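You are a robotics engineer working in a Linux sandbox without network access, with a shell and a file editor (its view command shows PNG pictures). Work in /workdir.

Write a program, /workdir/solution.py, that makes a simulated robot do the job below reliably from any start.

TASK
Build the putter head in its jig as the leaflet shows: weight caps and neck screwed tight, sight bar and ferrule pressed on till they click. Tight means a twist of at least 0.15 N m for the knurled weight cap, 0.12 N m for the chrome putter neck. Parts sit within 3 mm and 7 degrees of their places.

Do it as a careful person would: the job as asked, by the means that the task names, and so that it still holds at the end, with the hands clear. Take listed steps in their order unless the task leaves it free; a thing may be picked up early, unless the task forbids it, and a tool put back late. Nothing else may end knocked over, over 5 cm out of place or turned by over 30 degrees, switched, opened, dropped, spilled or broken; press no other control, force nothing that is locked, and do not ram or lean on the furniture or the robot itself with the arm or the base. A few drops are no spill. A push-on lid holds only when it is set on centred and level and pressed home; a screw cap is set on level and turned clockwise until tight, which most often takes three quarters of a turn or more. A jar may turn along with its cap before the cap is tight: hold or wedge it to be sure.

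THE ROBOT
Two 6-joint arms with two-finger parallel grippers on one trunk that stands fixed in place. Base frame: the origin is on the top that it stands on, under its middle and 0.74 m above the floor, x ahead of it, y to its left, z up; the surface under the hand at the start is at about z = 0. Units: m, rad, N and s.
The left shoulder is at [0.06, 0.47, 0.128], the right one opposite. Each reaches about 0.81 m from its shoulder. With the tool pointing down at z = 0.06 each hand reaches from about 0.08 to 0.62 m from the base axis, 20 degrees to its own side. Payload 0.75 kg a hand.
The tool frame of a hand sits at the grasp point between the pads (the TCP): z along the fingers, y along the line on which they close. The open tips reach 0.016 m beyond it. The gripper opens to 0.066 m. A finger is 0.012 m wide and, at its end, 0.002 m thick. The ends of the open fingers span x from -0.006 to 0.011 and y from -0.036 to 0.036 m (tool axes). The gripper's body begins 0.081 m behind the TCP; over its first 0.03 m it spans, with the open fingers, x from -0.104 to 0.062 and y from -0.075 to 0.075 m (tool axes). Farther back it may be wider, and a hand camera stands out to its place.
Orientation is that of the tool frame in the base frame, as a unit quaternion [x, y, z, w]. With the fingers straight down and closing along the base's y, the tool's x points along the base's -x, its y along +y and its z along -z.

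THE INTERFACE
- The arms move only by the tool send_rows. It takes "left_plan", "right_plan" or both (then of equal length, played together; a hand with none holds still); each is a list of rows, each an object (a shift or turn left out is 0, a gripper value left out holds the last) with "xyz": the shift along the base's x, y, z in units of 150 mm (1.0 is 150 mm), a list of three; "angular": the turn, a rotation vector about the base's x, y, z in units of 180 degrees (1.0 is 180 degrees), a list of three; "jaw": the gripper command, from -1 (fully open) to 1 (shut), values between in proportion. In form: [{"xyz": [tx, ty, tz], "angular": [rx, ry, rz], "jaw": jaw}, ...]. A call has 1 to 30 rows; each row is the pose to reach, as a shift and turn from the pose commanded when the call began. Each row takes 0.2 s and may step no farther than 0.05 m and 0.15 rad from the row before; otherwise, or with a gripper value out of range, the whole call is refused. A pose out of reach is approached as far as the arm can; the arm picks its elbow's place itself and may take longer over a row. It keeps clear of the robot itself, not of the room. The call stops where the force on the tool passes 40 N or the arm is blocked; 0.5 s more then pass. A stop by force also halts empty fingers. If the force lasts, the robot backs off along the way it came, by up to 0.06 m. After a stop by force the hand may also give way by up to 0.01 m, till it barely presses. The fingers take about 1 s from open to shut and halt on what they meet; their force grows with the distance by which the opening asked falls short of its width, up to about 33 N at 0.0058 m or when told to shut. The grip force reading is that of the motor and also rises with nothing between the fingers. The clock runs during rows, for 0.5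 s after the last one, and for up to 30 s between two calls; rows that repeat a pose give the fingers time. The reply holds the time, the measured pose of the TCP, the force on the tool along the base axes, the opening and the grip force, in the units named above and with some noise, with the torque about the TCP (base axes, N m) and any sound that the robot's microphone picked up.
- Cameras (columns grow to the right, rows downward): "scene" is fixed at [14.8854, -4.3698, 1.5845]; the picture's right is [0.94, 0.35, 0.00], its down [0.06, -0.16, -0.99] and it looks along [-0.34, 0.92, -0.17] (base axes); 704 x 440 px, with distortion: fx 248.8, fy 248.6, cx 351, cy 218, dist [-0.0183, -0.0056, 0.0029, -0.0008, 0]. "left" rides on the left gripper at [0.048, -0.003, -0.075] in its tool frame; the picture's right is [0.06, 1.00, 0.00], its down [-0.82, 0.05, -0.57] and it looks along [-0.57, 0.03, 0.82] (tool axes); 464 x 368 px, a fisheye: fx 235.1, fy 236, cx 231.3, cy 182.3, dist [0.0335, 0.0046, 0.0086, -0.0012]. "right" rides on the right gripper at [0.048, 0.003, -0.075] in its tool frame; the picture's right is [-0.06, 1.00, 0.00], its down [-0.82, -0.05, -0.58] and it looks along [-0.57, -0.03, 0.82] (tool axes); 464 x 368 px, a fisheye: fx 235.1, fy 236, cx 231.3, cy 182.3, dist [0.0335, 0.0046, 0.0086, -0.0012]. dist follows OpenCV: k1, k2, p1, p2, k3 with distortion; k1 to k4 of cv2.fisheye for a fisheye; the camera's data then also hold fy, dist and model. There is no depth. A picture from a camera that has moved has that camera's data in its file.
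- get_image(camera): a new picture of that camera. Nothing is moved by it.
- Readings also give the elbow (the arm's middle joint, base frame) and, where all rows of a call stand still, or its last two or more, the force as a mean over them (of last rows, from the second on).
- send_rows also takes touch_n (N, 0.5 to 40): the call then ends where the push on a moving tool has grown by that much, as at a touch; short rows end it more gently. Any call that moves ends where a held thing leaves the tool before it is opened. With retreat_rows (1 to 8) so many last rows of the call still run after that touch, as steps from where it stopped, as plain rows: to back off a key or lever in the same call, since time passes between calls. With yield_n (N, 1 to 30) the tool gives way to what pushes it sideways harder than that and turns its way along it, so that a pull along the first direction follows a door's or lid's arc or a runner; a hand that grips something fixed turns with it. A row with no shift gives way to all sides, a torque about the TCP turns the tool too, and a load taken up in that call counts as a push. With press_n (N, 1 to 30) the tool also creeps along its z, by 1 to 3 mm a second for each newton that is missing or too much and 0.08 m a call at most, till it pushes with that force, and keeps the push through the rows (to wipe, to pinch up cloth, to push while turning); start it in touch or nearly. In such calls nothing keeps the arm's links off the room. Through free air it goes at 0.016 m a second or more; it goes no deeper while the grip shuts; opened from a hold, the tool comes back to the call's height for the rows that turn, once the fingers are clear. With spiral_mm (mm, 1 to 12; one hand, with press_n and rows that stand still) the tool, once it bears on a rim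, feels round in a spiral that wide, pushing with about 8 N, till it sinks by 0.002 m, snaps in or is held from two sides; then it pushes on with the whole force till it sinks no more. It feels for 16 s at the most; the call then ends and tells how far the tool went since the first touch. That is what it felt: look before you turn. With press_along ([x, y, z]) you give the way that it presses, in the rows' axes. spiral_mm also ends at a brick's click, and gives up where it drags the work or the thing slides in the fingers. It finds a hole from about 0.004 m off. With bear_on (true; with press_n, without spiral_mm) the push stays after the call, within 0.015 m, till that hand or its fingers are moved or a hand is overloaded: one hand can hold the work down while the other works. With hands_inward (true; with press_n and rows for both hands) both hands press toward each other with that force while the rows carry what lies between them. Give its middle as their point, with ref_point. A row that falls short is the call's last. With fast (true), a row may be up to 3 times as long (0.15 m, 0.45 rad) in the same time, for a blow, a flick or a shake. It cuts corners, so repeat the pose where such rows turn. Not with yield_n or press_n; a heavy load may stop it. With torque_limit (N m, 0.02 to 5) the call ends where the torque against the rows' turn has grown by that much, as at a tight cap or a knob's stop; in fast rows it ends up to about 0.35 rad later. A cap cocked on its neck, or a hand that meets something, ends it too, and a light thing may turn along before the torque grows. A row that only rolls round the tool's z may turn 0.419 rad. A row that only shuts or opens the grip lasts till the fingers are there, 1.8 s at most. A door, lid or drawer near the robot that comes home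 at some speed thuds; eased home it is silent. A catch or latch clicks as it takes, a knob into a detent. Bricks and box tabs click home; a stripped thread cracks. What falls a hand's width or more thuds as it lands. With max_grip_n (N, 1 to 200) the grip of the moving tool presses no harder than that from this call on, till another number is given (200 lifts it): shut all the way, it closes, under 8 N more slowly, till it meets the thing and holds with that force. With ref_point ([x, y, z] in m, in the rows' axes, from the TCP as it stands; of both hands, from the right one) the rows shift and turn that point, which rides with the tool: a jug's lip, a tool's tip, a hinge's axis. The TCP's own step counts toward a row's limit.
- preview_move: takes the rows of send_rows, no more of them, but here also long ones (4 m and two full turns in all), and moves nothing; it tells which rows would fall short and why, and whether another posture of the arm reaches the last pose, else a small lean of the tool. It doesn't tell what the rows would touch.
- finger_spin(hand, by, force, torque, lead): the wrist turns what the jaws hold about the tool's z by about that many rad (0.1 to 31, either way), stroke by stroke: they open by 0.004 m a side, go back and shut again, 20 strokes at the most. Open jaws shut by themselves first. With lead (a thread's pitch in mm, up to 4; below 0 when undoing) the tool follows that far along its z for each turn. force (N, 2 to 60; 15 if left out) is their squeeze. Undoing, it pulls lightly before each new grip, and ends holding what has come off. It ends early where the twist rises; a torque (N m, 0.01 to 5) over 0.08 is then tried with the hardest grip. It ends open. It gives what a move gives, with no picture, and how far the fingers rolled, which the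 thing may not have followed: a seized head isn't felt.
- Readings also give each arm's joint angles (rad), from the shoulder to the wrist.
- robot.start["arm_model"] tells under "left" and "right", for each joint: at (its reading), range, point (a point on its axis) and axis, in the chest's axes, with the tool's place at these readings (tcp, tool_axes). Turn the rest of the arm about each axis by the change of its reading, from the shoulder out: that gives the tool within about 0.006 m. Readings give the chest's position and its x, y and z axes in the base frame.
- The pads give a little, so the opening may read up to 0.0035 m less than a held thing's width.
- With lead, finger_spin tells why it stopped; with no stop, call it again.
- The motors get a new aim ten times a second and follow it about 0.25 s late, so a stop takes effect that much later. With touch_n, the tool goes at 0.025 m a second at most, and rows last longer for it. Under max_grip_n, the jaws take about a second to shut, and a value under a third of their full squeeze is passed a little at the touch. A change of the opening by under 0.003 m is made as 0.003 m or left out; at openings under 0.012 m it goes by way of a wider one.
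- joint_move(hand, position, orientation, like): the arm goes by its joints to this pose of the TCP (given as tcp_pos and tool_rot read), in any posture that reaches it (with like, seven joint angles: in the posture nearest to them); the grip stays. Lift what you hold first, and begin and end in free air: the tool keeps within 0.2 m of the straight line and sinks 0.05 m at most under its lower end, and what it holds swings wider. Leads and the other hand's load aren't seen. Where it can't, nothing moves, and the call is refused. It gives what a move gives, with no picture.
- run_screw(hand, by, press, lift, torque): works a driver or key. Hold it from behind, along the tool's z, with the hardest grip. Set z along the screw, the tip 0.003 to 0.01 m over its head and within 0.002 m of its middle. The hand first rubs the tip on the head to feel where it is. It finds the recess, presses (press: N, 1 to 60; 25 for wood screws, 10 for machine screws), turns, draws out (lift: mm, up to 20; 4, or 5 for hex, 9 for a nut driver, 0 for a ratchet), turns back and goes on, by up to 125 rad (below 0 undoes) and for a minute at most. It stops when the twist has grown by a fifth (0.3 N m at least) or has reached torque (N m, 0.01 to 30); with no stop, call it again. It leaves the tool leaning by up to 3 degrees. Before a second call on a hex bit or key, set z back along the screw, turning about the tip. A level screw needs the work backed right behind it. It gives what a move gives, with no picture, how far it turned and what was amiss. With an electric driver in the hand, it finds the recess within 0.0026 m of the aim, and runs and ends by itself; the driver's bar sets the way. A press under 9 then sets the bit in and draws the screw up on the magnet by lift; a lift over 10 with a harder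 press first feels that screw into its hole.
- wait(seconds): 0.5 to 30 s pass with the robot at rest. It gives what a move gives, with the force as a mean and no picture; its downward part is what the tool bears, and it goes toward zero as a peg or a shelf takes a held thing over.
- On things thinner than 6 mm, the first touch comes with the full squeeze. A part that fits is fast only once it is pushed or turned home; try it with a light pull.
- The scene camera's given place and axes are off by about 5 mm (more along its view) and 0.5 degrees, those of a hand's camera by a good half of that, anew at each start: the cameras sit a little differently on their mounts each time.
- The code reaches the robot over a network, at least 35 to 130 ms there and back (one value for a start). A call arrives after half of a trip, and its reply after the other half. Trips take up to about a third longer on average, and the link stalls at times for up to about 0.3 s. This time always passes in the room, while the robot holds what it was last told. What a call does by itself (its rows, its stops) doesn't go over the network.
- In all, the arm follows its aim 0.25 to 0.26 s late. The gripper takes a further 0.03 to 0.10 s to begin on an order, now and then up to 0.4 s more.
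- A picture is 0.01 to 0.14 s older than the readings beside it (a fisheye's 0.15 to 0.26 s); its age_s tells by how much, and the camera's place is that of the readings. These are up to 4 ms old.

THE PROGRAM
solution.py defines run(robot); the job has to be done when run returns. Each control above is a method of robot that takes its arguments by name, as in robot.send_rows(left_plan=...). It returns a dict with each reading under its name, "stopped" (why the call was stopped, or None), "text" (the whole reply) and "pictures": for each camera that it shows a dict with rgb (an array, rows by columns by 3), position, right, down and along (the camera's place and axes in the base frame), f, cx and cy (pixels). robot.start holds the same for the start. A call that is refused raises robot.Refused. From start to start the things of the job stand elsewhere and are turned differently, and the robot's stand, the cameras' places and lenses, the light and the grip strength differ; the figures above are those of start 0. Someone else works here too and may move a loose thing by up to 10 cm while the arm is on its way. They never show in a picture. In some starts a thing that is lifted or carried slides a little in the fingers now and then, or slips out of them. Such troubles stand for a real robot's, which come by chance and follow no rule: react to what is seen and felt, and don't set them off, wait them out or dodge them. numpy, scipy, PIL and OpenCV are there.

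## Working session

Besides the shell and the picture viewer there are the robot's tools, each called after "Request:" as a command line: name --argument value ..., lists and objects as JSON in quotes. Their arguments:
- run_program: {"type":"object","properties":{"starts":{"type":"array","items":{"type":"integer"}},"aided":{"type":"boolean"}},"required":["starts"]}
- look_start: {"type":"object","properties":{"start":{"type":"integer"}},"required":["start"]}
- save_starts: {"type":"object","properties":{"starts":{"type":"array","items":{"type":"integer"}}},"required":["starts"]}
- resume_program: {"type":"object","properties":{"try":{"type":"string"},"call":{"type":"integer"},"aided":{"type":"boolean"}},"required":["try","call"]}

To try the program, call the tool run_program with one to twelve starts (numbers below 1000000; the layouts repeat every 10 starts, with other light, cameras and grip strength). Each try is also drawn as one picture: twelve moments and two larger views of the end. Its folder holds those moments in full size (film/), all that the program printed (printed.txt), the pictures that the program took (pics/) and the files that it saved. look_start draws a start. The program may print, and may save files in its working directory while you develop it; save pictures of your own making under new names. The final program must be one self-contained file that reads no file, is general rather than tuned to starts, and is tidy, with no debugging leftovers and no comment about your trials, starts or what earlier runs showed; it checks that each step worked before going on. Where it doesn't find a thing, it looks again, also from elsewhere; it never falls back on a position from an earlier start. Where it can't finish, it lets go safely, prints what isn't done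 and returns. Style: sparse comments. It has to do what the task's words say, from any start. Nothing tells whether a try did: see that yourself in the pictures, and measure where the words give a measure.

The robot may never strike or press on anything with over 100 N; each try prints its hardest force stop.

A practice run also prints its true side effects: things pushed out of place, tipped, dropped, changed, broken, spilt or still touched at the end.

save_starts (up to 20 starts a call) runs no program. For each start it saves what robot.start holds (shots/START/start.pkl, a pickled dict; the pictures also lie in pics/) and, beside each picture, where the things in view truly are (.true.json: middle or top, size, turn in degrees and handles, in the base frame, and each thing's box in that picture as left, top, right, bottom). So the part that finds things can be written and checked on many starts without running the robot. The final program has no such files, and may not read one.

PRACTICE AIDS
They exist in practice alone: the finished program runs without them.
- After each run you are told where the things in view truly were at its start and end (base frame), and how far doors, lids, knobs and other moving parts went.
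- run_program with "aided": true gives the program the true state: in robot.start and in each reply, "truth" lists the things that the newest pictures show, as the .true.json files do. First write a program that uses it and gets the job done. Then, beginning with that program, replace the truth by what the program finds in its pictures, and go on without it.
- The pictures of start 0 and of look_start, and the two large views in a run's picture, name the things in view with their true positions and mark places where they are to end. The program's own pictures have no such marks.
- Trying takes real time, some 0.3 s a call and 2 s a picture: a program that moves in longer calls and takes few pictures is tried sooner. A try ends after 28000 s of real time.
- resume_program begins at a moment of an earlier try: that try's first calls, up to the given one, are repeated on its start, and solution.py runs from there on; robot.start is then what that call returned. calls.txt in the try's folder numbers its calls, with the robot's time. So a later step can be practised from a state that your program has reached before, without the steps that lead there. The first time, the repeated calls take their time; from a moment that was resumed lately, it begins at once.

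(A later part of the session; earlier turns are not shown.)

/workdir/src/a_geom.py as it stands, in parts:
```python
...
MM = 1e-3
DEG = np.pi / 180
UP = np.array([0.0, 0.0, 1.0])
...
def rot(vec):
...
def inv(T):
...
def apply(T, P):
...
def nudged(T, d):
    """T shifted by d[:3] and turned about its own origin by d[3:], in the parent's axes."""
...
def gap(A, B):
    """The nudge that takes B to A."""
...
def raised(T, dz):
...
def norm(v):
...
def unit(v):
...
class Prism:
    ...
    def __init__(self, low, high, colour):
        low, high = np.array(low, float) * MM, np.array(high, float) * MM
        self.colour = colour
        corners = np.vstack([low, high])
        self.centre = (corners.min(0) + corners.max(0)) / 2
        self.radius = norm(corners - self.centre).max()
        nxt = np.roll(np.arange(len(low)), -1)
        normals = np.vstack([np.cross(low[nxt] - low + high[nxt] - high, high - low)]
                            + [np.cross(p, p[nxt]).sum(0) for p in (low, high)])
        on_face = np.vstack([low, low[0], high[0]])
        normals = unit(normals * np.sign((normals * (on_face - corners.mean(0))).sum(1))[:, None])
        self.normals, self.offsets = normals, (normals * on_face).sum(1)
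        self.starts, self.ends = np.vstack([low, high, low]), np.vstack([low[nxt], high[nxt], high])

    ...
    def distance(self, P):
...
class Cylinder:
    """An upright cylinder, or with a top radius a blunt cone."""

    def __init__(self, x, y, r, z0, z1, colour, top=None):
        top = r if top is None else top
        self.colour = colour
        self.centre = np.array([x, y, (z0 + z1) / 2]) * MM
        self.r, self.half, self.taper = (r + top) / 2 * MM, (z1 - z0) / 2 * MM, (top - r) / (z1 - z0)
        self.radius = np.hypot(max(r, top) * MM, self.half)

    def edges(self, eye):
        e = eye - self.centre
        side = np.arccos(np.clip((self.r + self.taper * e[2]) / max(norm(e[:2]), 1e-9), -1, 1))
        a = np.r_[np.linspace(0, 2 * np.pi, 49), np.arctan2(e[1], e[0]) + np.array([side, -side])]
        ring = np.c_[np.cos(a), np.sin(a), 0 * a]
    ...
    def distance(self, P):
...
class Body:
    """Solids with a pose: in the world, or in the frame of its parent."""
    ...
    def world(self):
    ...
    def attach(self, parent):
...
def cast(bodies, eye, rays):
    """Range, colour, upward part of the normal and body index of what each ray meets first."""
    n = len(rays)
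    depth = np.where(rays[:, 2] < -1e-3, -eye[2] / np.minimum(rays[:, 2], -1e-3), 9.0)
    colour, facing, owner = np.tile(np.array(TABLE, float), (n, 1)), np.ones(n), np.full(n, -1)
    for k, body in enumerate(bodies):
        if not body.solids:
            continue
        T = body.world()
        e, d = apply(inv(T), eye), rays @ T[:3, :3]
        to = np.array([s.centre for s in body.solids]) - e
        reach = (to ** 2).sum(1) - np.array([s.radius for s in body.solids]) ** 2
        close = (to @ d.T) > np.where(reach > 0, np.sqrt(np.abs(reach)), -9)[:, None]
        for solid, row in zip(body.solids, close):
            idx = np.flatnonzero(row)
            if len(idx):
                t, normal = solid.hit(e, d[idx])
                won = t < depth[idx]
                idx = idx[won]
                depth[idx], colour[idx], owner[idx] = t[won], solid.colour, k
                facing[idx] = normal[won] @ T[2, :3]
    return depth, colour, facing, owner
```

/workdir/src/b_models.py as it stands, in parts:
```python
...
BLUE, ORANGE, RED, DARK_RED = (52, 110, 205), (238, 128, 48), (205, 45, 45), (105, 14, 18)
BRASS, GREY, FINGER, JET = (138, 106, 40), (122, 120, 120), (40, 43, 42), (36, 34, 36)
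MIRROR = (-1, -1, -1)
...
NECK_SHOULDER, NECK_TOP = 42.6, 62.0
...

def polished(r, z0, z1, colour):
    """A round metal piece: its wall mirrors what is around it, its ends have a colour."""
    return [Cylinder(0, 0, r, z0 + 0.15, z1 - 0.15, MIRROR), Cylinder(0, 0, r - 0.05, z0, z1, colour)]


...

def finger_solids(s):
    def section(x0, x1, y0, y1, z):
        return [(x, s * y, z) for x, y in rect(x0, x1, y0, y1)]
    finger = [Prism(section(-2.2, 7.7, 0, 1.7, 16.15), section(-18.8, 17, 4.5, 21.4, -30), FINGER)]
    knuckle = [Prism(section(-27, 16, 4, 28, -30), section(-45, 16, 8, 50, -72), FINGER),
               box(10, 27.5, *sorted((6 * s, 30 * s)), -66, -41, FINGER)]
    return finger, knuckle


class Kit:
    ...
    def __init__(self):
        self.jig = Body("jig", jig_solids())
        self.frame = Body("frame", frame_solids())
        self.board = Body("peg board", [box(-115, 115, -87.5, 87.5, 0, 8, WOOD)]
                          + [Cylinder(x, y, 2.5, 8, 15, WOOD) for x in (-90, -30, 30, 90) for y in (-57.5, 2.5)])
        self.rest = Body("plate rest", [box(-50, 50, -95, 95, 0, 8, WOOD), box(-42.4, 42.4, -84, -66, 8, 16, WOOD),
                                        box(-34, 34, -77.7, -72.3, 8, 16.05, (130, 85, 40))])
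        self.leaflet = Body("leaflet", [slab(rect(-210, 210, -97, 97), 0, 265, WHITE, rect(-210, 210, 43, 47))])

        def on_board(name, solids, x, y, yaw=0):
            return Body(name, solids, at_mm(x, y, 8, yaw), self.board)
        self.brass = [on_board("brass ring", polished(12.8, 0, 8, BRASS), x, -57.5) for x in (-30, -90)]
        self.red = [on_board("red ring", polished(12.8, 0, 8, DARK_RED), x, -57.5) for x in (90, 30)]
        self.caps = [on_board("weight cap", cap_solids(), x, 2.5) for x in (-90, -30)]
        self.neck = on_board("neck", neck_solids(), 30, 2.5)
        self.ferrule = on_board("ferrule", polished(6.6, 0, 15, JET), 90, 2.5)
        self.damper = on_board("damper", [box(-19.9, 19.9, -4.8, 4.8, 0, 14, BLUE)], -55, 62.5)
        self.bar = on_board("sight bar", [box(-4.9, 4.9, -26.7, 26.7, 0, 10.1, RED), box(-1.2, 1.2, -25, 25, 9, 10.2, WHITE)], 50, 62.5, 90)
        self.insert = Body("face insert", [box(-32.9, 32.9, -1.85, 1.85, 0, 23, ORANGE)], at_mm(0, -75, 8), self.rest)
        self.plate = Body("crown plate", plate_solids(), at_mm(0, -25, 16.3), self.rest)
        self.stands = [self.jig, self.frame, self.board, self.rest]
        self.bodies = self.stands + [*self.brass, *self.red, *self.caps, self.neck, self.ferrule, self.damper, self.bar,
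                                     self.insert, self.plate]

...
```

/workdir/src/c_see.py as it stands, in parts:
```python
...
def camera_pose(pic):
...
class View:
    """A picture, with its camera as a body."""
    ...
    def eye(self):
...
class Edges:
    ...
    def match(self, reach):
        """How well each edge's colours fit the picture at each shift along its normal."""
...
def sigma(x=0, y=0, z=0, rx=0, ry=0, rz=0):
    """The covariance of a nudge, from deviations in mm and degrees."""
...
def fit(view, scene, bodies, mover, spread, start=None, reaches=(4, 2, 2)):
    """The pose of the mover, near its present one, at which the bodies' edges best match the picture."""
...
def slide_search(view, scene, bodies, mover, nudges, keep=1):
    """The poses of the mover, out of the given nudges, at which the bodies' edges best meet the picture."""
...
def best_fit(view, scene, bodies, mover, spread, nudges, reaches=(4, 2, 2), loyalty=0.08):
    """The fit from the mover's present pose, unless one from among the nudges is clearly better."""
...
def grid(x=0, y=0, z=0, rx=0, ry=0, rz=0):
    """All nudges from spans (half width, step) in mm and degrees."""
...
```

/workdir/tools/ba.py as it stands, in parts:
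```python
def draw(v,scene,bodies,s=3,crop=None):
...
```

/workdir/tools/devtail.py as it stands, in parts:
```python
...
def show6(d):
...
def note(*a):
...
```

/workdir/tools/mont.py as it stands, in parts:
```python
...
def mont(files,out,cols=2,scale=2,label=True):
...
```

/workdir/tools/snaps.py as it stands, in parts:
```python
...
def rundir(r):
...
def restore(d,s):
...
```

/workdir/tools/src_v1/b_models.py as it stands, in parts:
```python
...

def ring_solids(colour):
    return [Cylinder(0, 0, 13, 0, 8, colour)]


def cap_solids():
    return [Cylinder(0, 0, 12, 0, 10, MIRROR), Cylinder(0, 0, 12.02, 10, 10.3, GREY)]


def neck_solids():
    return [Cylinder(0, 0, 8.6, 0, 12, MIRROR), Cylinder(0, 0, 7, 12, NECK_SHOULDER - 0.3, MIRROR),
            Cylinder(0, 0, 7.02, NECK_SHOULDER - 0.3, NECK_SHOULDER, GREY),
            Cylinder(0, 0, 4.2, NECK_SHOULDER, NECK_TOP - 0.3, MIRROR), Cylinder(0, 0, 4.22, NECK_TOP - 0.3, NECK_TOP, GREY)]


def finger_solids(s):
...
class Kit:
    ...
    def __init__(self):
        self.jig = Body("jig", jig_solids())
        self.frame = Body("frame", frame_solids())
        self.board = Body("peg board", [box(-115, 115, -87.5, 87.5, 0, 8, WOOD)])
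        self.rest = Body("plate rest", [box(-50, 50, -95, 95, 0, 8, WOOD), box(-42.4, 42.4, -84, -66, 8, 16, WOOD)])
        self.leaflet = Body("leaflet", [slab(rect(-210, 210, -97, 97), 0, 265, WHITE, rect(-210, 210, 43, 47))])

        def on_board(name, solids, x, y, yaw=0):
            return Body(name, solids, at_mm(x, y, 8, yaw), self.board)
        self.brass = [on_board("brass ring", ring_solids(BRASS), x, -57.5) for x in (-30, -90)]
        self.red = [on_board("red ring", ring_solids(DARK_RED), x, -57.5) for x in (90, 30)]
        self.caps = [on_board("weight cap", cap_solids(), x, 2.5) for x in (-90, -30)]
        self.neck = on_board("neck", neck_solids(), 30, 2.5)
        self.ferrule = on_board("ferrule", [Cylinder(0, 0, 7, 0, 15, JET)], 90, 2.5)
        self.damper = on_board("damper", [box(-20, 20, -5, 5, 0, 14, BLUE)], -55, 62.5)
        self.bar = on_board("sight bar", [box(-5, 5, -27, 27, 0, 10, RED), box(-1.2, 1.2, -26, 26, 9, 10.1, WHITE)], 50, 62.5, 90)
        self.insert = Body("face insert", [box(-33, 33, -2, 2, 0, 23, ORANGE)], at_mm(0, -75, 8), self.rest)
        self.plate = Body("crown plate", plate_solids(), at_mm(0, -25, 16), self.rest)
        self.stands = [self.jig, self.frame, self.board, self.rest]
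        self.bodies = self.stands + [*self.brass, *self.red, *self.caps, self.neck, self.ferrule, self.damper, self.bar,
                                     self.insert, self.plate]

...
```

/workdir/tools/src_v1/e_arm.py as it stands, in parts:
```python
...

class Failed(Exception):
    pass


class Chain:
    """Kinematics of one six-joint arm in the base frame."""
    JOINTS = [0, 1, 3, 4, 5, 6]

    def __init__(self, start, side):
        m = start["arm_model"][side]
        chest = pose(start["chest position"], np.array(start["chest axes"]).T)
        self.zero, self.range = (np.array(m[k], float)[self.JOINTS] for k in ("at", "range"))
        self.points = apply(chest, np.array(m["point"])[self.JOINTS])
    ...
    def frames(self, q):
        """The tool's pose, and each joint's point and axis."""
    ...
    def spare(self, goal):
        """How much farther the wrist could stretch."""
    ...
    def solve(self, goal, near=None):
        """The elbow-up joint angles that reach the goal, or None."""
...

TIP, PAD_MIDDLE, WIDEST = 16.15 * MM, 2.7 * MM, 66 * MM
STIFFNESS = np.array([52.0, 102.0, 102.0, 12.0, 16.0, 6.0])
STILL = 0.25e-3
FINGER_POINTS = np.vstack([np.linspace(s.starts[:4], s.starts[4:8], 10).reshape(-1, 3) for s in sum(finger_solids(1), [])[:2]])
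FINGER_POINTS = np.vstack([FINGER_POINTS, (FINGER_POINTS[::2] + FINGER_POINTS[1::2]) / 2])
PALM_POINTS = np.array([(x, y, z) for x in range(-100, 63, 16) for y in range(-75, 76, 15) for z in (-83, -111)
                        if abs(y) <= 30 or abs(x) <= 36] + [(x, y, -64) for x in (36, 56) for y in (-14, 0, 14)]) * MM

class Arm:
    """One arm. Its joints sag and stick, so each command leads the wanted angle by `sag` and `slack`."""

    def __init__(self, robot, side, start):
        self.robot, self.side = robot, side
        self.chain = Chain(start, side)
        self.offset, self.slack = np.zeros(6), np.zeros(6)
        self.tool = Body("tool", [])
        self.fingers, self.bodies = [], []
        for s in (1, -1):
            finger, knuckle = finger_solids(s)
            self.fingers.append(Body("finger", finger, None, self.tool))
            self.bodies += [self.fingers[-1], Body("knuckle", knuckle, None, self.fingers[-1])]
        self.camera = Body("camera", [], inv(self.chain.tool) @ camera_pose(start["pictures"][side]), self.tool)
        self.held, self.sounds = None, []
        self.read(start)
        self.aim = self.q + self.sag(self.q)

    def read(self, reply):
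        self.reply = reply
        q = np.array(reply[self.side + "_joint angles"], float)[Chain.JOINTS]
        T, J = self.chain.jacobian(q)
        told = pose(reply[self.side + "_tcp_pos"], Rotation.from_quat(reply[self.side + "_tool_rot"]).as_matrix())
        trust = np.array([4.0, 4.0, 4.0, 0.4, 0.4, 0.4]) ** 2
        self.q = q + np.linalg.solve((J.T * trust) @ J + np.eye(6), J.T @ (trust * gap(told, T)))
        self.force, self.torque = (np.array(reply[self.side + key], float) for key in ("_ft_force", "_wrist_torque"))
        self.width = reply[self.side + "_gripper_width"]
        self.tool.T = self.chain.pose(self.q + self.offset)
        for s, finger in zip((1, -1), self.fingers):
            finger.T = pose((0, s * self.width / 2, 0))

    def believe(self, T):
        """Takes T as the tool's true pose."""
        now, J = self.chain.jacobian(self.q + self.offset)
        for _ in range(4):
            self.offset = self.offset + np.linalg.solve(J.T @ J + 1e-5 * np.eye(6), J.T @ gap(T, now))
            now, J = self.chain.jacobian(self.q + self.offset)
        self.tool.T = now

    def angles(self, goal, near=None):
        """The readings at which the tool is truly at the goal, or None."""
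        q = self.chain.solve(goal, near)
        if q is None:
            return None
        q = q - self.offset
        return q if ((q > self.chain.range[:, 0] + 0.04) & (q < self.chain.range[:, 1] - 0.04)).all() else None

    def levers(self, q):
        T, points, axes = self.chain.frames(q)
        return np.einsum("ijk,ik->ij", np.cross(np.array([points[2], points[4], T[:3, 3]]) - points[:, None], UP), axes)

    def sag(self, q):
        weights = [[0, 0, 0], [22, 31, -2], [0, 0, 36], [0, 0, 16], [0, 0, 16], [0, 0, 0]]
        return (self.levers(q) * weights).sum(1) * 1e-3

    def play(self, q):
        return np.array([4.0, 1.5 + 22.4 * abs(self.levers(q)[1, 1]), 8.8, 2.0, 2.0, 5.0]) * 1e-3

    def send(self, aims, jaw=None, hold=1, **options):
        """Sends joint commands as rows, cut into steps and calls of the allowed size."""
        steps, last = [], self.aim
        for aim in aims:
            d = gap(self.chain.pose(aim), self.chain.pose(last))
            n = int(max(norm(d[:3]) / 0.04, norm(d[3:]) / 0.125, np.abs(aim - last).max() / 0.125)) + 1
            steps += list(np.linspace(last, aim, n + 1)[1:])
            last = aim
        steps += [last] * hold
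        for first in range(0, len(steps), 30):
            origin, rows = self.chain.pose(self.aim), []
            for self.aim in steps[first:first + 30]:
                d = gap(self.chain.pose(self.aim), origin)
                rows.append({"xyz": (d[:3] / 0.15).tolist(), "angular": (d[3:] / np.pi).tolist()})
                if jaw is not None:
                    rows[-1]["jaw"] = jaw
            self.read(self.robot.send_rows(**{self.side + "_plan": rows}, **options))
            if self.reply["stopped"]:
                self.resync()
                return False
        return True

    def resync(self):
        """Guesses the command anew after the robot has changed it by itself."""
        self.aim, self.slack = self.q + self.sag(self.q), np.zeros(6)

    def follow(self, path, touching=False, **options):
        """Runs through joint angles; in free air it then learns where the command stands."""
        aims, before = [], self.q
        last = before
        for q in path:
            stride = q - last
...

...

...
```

```bash
cd /workdir && python3 - <<'EOF'
p='/workdir/src/a_geom.py';s=open(p).read()
s=s.replace('''    """An upright cylinder, or with a top radius a blunt cone."""

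    def __init__(self, x, y, r, z0, z1, colour, top=None):
        top = r if top is None else top
        self.colour = colour
''','''    """An upright cylinder, or with a top radius a blunt cone."""

    def __init__(self, x, y, r, z0, z1, colour, wall=None, top=None):
        top = r if top is None else top
        self.colour, self.wall = colour, wall or colour
''')
s=s.replace('''        self.colour = colour
        corners = ''','''        self.colour = self.wall = colour
        corners = ''')
s=s.replace('''                depth[idx], colour[idx], owner[idx] = t[won], solid.colour, k
                facing[idx] = normal[won] @ T[2, :3]
''','''                depth[idx], owner[idx], facing[idx] = t[won], k, normal[won] @ T[2, :3]
                colour[idx] = np.where(normal[won, 2:] == 0, solid.wall, solid.colour)
''')
open(p,'w').write(s)
p='/workdir/src/b_models.py';s=open(p).read()
old=s[s.index('def polished('):s.index('def finger_solids')]
s=s.replace(old,'''def ring_solids(colour):
    return [Cylinder(0, 0, 12.8, 0, 8, colour, MIRROR)]


def cap_solids():
    return [Cylinder(0, 0, 11.85, 0, 10.2, MIRROR), Cylinder(0, 0, 11.8, 10.2, 10.9, GREY, MIRROR, 11.35)]


def neck_solids():
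    return [Cylinder(0, 0, 8.6, 0, 12.5, MIRROR), Cylinder(0, 0, 8, 12.5, NECK_SHOULDER, (75, 75, 78), MIRROR, 6.1),
            Cylinder(0, 0, 3.95, NECK_SHOULDER, NECK_TOP - 0.5, (85, 85, 88), MIRROR)]


''')
s=s.replace('polished(12.8, 0, 8, BRASS)','ring_solids(BRASS)').replace('polished(12.8, 0, 8, DARK_RED)','ring_solids(DARK_RED)').replace('polished(6.6, 0, 15, JET)','[Cylinder(0, 0, 6.6, 0, 15, JET, MIRROR)]')
open(p,'w').write(s)
p='/workdir/src/e_arm.py';s=open(p).read()
old=s[s.index('class Failed'):s.index('class Chain')]
s=s.replace(old,'''class Failed(Exception):
    """An attempt didn't work."""


class Lost(Failed):
    """A part isn't where it was thought to be."""


''')
s=s[:s.index('class Arm:')]+'''class Arm:
    """One arm. Its joints sag and stick, so each command leads the wanted angle by `sag` and `slack`."""

    def __init__(self, robot, side, start):
        self.robot, self.side = robot, side
        self.chain = Chain(start, side)
        self.offset, self.shift, self.slack = np.zeros(6), np.eye(4), np.zeros(6)
        self.tool = Body("tool", [])
        self.fingers, self.bodies = [], []
        for s in (1, -1):
            finger, knuckle = finger_solids(s)
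            self.fingers.append(Body("finger", finger, None, self.tool))
            self.bodies += [self.fingers[-1], Body("knuckle", knuckle, None, self.fingers[-1])]
        self.camera = Body("camera", [], inv(self.chain.tool) @ camera_pose(start["pictures"][side]), self.tool)
        self.held, self.parked, self.heard = None, False, ""
        self.read(start)
        self.aim = self.q + self.sag(self.q)

    def read(self, reply):
        q = np.array(reply[self.side + "_joint angles"], float)[Chain.JOINTS]
        T, J = self.chain.jacobian(q)
        told = pose(reply[self.side + "_tcp_pos"], Rotation.from_quat(reply[self.side + "_tool_rot"]).as_matrix())
        trust = np.array([4.0, 4.0, 4.0, 0.4, 0.4, 0.4]) ** 2
        self.q = q + np.linalg.solve((J.T * trust) @ J + np.eye(6), J.T @ (trust * gap(told, T)))
        self.force, self.torque = (np.array(reply[self.side + key], float) for key in ("_ft_force", "_wrist_torque"))
        self.width, self.stopped = reply[self.side + "_gripper_width"], reply["stopped"]
        self.heard += reply["text"]
        self.tool.T = self.pose(self.q)
        for s, finger in zip((1, -1), self.fingers):
            finger.T = pose((0, s * self.width / 2, 0))

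    def pose(self, q):
        return self.shift @ self.chain.pose(q + self.offset)

    def jacobian(self, q):
        T, J = self.chain.jacobian(q + self.offset)
        return self.shift @ T, J

    def believe(self, T=None):
        """Takes T as the tool's true pose hereabouts; without T, goes by the joints alone."""
        self.shift = np.eye(4) if T is None else T @ inv(self.chain.pose(self.q + self.offset))
        self.tool.T = self.pose(self.q)

    def angles(self, goal, near=None):
        """The readings at which the tool is truly at the goal, or None."""
        q = self.chain.solve(inv(self.shift) @ goal, near)
        if q is None:
            return None
        q = q - self.offset
        return q if ((q > self.chain.range[:, 0] + 0.04) & (q < self.chain.range[:, 1] - 0.04)).all() else None

    def levers(self, q):
        T, points, axes = self.chain.frames(q)
        return np.einsum("ijk,ik->ij", np.cross(np.array([points[2], points[4], T[:3, 3]]) - points[:, None], UP), axes)

    def sag(self, q):
        weights = [[0, 0, 0], [22, 31, -2], [0, 0, 36], [0, 0, 16], [0, 0, 16], [0, 0, 0]]
        return (self.levers(q) * weights).sum(1) * 1e-3

    def play(self, q):
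        return np.array([4.0, 1.5 + 22.4 * abs(self.levers(q)[1, 1]), 8.8, 2.0, 2.0, 5.0]) * 1e-3

    def send(self, aims, opening=None, hold=1, pace=0.125, **options):
        """Sends joint commands as rows, cut into steps and calls of the allowed size."""
        steps, last = [], self.aim
        for aim in aims:
            d = gap(self.chain.pose(aim), self.chain.pose(last))
            n = int(max(3.2 * norm(d[:3]), norm(d[3:]), np.abs(aim - last).max()) / pace) + 1
            steps += list(np.linspace(last, aim, n + 1)[1:])
            last = aim
        steps += [last] * hold
        for first in range(0, len(steps), 30):
            origin, rows = self.chain.pose(self.aim), []
            for aim in steps[first:first + 30]:
                d = gap(self.chain.pose(aim), origin)
                rows.append({"xyz": (d[:3] / 0.15).tolist(), "angular": (d[3:] / np.pi).tolist()})
                if opening is not None:
                    rows[-1]["jaw"] = float(np.clip(1 - 2 * opening / WIDEST, -1, 1))
            self.read(self.robot.send_rows(**{self.side + "_plan": rows}, **options))
            self.aim = aim
            if self.stopped:
                self.resync()
            if self.held and (self.width < 1.5 * MM or "left the tool" in (self.stopped or "")):
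                raise Lost(f"the {self.held.name} slipped out of the fingers")
            if self.stopped:
                return False
        return True

    def resync(self):
        """Guesses the command anew after the robot has changed it by itself."""
        self.aim, self.slack = self.q + self.sag(self.q), np.zeros(6)

    def follow(self, path, touching=False, **options):
        """Runs through joint angles; in free air it then learns where the command stands."""
        aims, before = [], self.q
        last = before
        for q in path:
            stride = q - last
            slack = np.sign(stride) * self.play(q) * (np.abs(stride) > STILL)
            if not aims and np.abs(slack - self.slack).max() > 3e-3:
                aims.append(last + self.sag(last) + 0.8 * slack)
            aims.append(q + self.sag(q) + slack)
            last = q
        if not self.send(aims, **options):
            raise Failed(f"the {self.side} arm was stopped")
        self.slack = slack
        if not touching:
            play, lead = self.play(self.q), self.aim - self.q - self.sag(self.q)
            moved = np.where(np.abs(stride) > 2e-3, stride, self.q - before)
            expected = np.where(np.abs(self.q - before) > 1.5e-3, np.sign(moved) * play, np.clip(lead, -play, play))
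            self.aim = self.aim + min(0.9, 0.35 + 4 * np.abs(self.q - before).max()) * (expected - lead)

    def line(self, goal, step=0.01, **options):
        d = gap(goal, self.tool.T)
        n = int(max(norm(d[:3]) / step, norm(d[3:]) / 0.1)) + 1
        path = [self.angles(nudged(self.tool.T, d * k / n), self.q) for k in range(1, n + 1)]
        if any(q is None for q in path):
            raise Failed(f"the {self.side} arm can't reach")
        self.follow(path, **options)

    def rise(self, dz, **options):
        """Goes straight up, or as nearly so as the arm's reach lets it."""
        self.line(self.reachable(raised(self.tool.T, dz)), **options)

    def reachable(self, T):
        inward = unit((self.chain.shoulder - T[:3, 3]) * [1, 1, 0])
        return pose(T[:3, 3] + inward * max(0, 1.2 * (2 * MM - self.chain.spare(inv(self.shift) @ T))), T[:3, :3])

    def dipped(self, point, z):
        """The joint angles at which the shoulder alone has brought a point of the tool to a height."""
        T, J = self.jacobian(self.q)
        rate = J[2, 1] + np.cross(J[3:, 1], T[:3, :3] @ point)[2]
        return self.q + np.eye(6)[1] * (z - apply(T, point)[2]) / rate

    def steer(self, goal, point, within, above=0.0, span=0.0, tries=14):
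        """Moves single joints till a dip from `above` would bring the point to where the goal has it."""
        want, coarse = apply(goal, point), 0
        for k in range(tries + 1):
            high = apply(self.tool.T, point)[2] - want[2] - above
            T, J = self.jacobian(self.dipped(point, want[2]))
            lever, turn = T[:3, :3] @ point, gap(goal, T)[3:]
            miss = np.r_[(want - apply(T, point))[:2], turn[2] * span]
            astray = norm(miss[:2]) > 3 * MM or norm(turn[:2]) > 1.2 * DEG
            if k == tries or coarse > 3 or not (astray or abs(high) > 1.2 * MM or norm(miss) > within * (1 + k / tries)):
                break
            if astray or abs(high) > 1.2 * MM:
                coarse += 1
                self.line(raised(goal, above)) if astray else self.follow([self.dipped(point, want[2] + above)])
            else:
                wrist = np.vstack([(J[:3] + np.cross(J[3:].T, lever).T)[:2], J[5] * span])[:, 3:]
                step = np.linalg.solve(wrist.T @ wrist + 1e-5 * np.eye(3), wrist.T @ miss)
                effect = np.abs(step) * norm(wrist.T)
                self.follow([self.q + np.r_[0, 0, 0, step * (effect >= min(0.6 * within, effect.max()))]])
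        note(" steer", k, coarse, miss / MM, high / MM, turn / DEG)  # dev
        return abs(high) < 2.5 * MM and norm(miss) < 2 * MM

    def push(self, point, force, hold=2):
        """Bears down on what stops a point of the tool, by leading each joint as far as its spring needs."""
        T, J = self.jacobian(self.q)
        lift = J[2] + np.cross(J[3:].T, T[:3, :3] @ point)[:, 2]
        return self.send([self.q + self.sag(self.q) - lift * force / STIFFNESS], hold=hold, pace=0.03)

    def ease(self):
        """Takes the load off the joints where they stand."""
        self.slack = np.zeros(6)
        self.send([self.q + self.sag(self.q)], pace=0.04)

    def open(self, width=WIDEST):
        self.held = None
        self.send([self.aim], opening=width, hold=2)

    def look(self):
        return View(self.robot.get_image(camera=self.side)["pictures"][self.side], self.camera)

    def calibrate(self, pic):
        """Finds the camera's place on the gripper from the fingers in its picture."""
        view, nudges = View(pic, self.camera), grid(x=(7, 0.5), y=(7, 0.5), z=(6, 2))
        self.camera.T = best_fit(view, self.bodies, self.fingers, self.camera, sigma(3, 3, 3, 0.2, 0.2, 0.2), nudges, (8, 4, 3, 2), 0).T

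    def outline(self, q, width):
        """Points on the fingers and on what they hold, and spheres round the rest of the arm, with their radii."""
        T, points, axes = self.chain.frames(q + self.offset)
        fingers = [(FINGER_POINTS + [0, width / 2, 0]) * [1, s, 1] for s in (1, -1)]
        fingers += [apply(self.held.T, self.held.corners)] if self.held else []
        along = np.linspace(0, 1, 24)[:, None]
        upper = rot(axes[1] * -0.197 * self.chain.signs[1]) @ (points[2] - points[1]) * 0.98
        links = [(points[1] + along * upper, 0.02), (points[2] + along * (points[4] - points[2]), 0.036),
                 (points[4] + 0.45 * along[::3] * (T[:3, 3] - points[4]), 0.036), (apply(T, PALM_POINTS), 0.006)]
        return (apply(self.shift @ T, np.vstack(fingers)), np.vstack([p for p, _ in links]),
                np.concatenate([np.full(len(p), r) for p, r in links]))

    def room(self, q, width, things):
        """The least gap to the things and the table: of the fingers, and of the rest of the arm."""
        fingers, centres, radii = self.outline(q, width)
        P = np.vstack([fingers, centres])
        d = np.min([P[:, 2] + 0.5 * MM] + [b.distance(P) for b in things], axis=0)
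        return d[:len(fingers)].min(), (d[len(fingers):] - radii).min()


class Bearings:
    """A Kalman filter over the arms' joint offsets and the poses of the things that they take their bearings from."""

    def __init__(self, arms, stands):
        self.slots = {thing: slice(6 * k, 6 * k + 6) for k, thing in enumerate(arms + stands)}
        self.P = np.zeros((6 * len(self.slots),) * 2)
        for arm in arms:
            J = arm.chain.jacobian(arm.chain.solve(pose(arm.chain.shoulder * [1, 0.3, 0] + [0.25, 0, 0.05], DOWN)))[1][:3]
            known = np.diag(1 / np.array([0.025, 0.012, 0.015, 0.045, 0.025, 0.045]) ** 2) + J.T @ J / 0.005 ** 2
            self.P[self.slots[arm], self.slots[arm]] = np.linalg.inv(known)
        for a in stands:
            for b in stands:
                self.P[self.slots[a], self.slots[b]] = sigma(9, 9) + (a is b) * sigma(4, 4, rz=1.5)

    def forget(self, stand, xy=10, yaw=4):
        slot = self.slots[stand]
        self.P[slot], self.P[:, slot] = 0, 0
        self.P[slot, slot] = sigma(xy, xy, rz=yaw)

    def link(self, arm, stand):
        T, J = arm.jacobian(arm.q)
        H = np.zeros((6, len(self.P)))
        H[:, self.slots[arm]], H[:, self.slots[stand]] = J, -np.eye(6)
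        H[:3, self.slots[stand].stop - 1] = np.cross(T[:3, 3] - stand.T[:3, 3], UP)
        return H

    def spread(self, arm, stand):
        """The covariance of the tool's pose as seen from the stand."""
        H = self.link(arm, stand)
        return H @ self.P @ H.T + sigma(1, 1, 1, 0.25, 0.25, 0.25)

    def update(self, arm, stand, match):
        miss, before = gap(match.T, arm.chain.pose(arm.q + arm.offset)), stand.T
        if miss @ np.linalg.solve(self.spread(arm, stand) + match.spread, miss) > 60:
            note("  FORGET", stand.name, show6(miss))  # dev
            self.forget(stand)
        H = self.link(arm, stand)
        gain = self.P @ H.T @ np.linalg.inv(self.spread(arm, stand) + match.spread)
        self.P = self.P - gain @ H @ self.P
        for thing, slot in self.slots.items():
            if isinstance(thing, Arm):
                thing.offset = thing.offset + gain[slot] @ miss
                thing.believe()
            elif thing.parent is None:
                thing.T = nudged(thing.T, gain[slot] @ miss * [1, 1, 0, 0, 0, 1])
        arm.believe(stand.T @ inv(before) @ match.T)
'''
s=s.replace('''TIP, PAD_MIDDLE, WIDEST = 16.15 * MM, 2.7 * MM, 66 * MM
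''','''TIP, PAD_MIDDLE, WIDEST = 16.15 * MM, 2.7 * MM, 66 * MM
TIPS, DOWN = np.array([PAD_MIDDLE, 0, TIP]), np.diag([-1.0, 1.0, -1.0])
''')
open(p,'w').write(s)
EOF
cat > tools/tparts.py <<'EOF'
import sys;sys.path.insert(0,'/workdir/tools')
from snaps import *
np.set_printoptions(suppress=True,linewidth=200,precision=2)
d=rundir('10:3');L=pickle.load(open(d+'/log.pkl','rb'));S={s['n']:s for s in L['snaps']}
ims=[]
for n in map(int,sys.argv[1].split(',')):
    s=S[n];v,kit,scene,tool=restore(d,s);nm=s['tag'].split(' ',1)[1]
    part=min([b for b in kit.bodies if b.name==nm],key=lambda b:norm(b.world()[:3,3]-tool.T[:3,3]))
    out=[]
    if s['held'] is not None and not s['tag'].startswith('shut'): cov=sigma(2,.5,2,.5,2,.5);g=grid(x=(5,1),z=(5,1))
    else:
        part.attach(None);cov=sigma(2,2,0,0,0,2);g=grid(x=(10,1),y=(10,1))
    m=fit(v,scene,[part],part,cov);h=part.T
    o=[fit(v,scene,[part],part,cov,T) for T in slide_search(v,scene,[part],part,g,4)]
    print(n,s['tag'],round(m.share,2),gap(m.T,h)[:3]/MM,'|',*['%.2f%s'%(x.share,(gap(x.T,h)[:3]/MM).round(1)) for x in o])
    part.T=max([m]+o,key=lambda x:x.share).T;ims.append(draw(v,scene,[part],3,[170,70,300,230]))
mont(ims,'/workdir/view/a.png',6,1)
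EOF
python3 tools/tparts.py 44,153,155,284,286,290,294,298,450,454,500,502,509,513,517,531,550,818,820,825,829,854,856,861 2>&1 | cut -c1-200
```

```text
44 pick damper 0.79 [-0.01 -0.14 -0.  ] | 0.79[-0.  -0.1 -0. ] 0.80[-0.  -0.1 -0. ] 0.79[-0.  -0.1 -0. ] 0.79[-0.  -0.1 -0. ]
153 pick face insert 0.41 [ 0.02  0.2  -0.  ] | 0.40[-0.   0.2 -0. ] 0.45[ 0.   0.1 -0. ] 0.45[ 0.   0.1 -0. ] 0.42[-0.   0.1 -0. ]
155 pick face insert 0.45 [-0.04  0.1  -0.  ] | 0.45[-0.   0.1 -0. ] 0.39[-0.   0.1 -0. ] 0.43[-0.   0.1 -0. ] 0.39[-0.   0.1 -0. ]
284 pick brass ring 0.72 [ 0.2   0.11 -0.  ] | 0.73[ 0.2  0.1 -0. ] 0.72[ 0.2  0.1 -0. ] 0.72[ 0.2  0.1 -0. ] 0.72[ 0.2  0.1 -0. ]
286 pick brass ring 0.7 [ 0.13  0.19 -0.  ] | 0.70[ 0.1  0.2 -0. ] 0.70[ 0.1  0.2 -0. ] 0.70[ 0.1  0.2 -0. ] 0.67[-0.1  0.1 -0. ]
290 shut brass ring 0.63 [ 0.11  0.33 -0.  ] | 0.64[ 0.1  0.3 -0. ] 0.62[ 0.1  0.3 -0. ] 0.27[-2.   1.2 -0. ] 0.61[ 0.1  0.3 -0. ]
294 over brass ring 0.53 [-0.38  0.18  0.24] | 0.54[-0.4  0.2  0.3] 0.54[-0.5  0.2  0.3] 0.55[-0.5  0.3  0.3] 0.54[-0.5  0.3  0.4]
298 over brass ring 0.67 [-0.1  -0.07 -0.31] | 0.67[-0.3 -0.1 -0.1] 0.70[-0.7 -0.1  0.4] 0.66[-0.1 -0.1 -0.3] 0.69[-0.5 -0.1  0.3]
450 shut red ring 0.59 [ 0.22 -0.06 -0.  ] | 0.59[ 0.2 -0.1 -0. ] 0.28[-3.1  0.3 -0. ] 0.63[ 0.2 -0.  -0. ] 0.60[ 0.2 -0.  -0. ]
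454 over red ring 0.64 [ 0.46  0.02 -0.94] | 0.64[ 0.5  0.  -0.9] 0.63[ 0.4  0.  -0.9] 0.63[ 0.4  0.  -0.9] 0.63[ 0.4  0.  -0.9]
500 pick weight cap 0.64 [1.91 1.43 0.  ] | 0.66[1.9 1.4 0. ] 0.34[-2.4  1.8 -0. ] 0.40[-1.  -0.5 -0. ] 0.66[1.9 1.4 0. ]
502 pick weight cap 0.47 [1.22 0.51 0.  ] | 0.47[1.2 0.5 0. ] 0.53[2.7 1.7 0. ] 0.36[-0.8  0.5  0. ] 0.30[ 0.6 -1.6 -0. ]
509 shut weight cap 0.36 [1.63 1.01 0.  ] | 0.33[2.1 0.5 0. ] 0.36[-0.5  2.2  0. ] 0.35[-0.6  2.1  0. ] 0.35[3.1 1.8 0. ]
513 over weight cap 0.28 [ 0.04 -0.28  2.  ] | 0.57[-4.  -0.2 -0.9] 0.57[-4.  -0.2 -0.9] 0.57[-4.  -0.2 -0.9] 0.57[-4.  -0.2 -0.9]
517 over weight cap 0.32 [-0.01 -0.11  3.25] | 0.70[-3.7 -0.1 -1.2] 0.71[-3.7 -0.1 -1.3] 0.71[-3.7 -0.1 -1.3] 0.70[-3.7 -0.1 -1.3]
531 held weight cap 0.26 [ 1.14 -0.11 -0.45] | 0.63[-3.1 -0.  -1.1] 0.63[-3.1 -0.  -1. ] 0.63[-3.1 -0.  -1.1] 0.65[-3.1 -0.  -1.1]
550 over weight cap 0.4 [-1.1  -0.09  1.09] | 0.39[-1.1 -0.1  1.1] 0.38[-1.1 -0.1  1. ] 0.42[ 1.7 -0.1 -2.6] 0.40[-1.1 -0.1  1.2]
818 pick neck 0.7 [-0.62 -0.28 -0.  ] | 0.70[-0.6 -0.3 -0. ] 0.37[1.5 0.7 0. ] 0.70[-0.6 -0.3 -0. ] 0.70[-0.6 -0.3 -0. ]
820 pick neck 0.69 [-0.27 -0.27 -0.  ] | 0.69[-0.3 -0.3 -0. ] 0.39[1.8 0.9 0. ] 0.49[-0.9 -0.6 -0. ] 0.69[-0.3 -0.3 -0. ]
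825 shut neck 0.54 [-0.21  0.12  0.  ] | 0.54[-0.2  0.1  0. ] 0.43[1.6 1.3 0. ] 0.44[-2.1 -0.9  0. ] 0.42[1.6 1.2 0. ]
829 over neck 0.56 [-0.48  0.26 -2.17] | 0.56[-0.4  0.3 -2.1] 0.53[-0.4  0.3 -1.8] 0.42[-0.8  0.2 -1.6] 0.40[-0.8  0.3 -1.7]
854 pick ferrule 0.81 [ 0.25  0.33 -0.  ] | 0.81[ 0.3  0.3 -0. ] 0.81[0.3 0.3 0. ] 0.81[ 0.2  0.3 -0. ] 0.81[ 0.3  0.3 -0. ]
856 pick ferrule 0.77 [0.3  0.29 0.  ] | 0.77[0.3 0.3 0. ] 0.77[0.3 0.3 0. ] 0.78[0.3 0.3 0. ] 0.77[0.3 0.3 0. ]
861 shut ferrule 0.53 [0.39 0.13 0.  ] | 0.53[0.4 0.1 0. ] 0.53[0.4 0.1 0. ] 0.53[0.4 0.1 0. ] 0.53[0.4 0.1 0. ]
```

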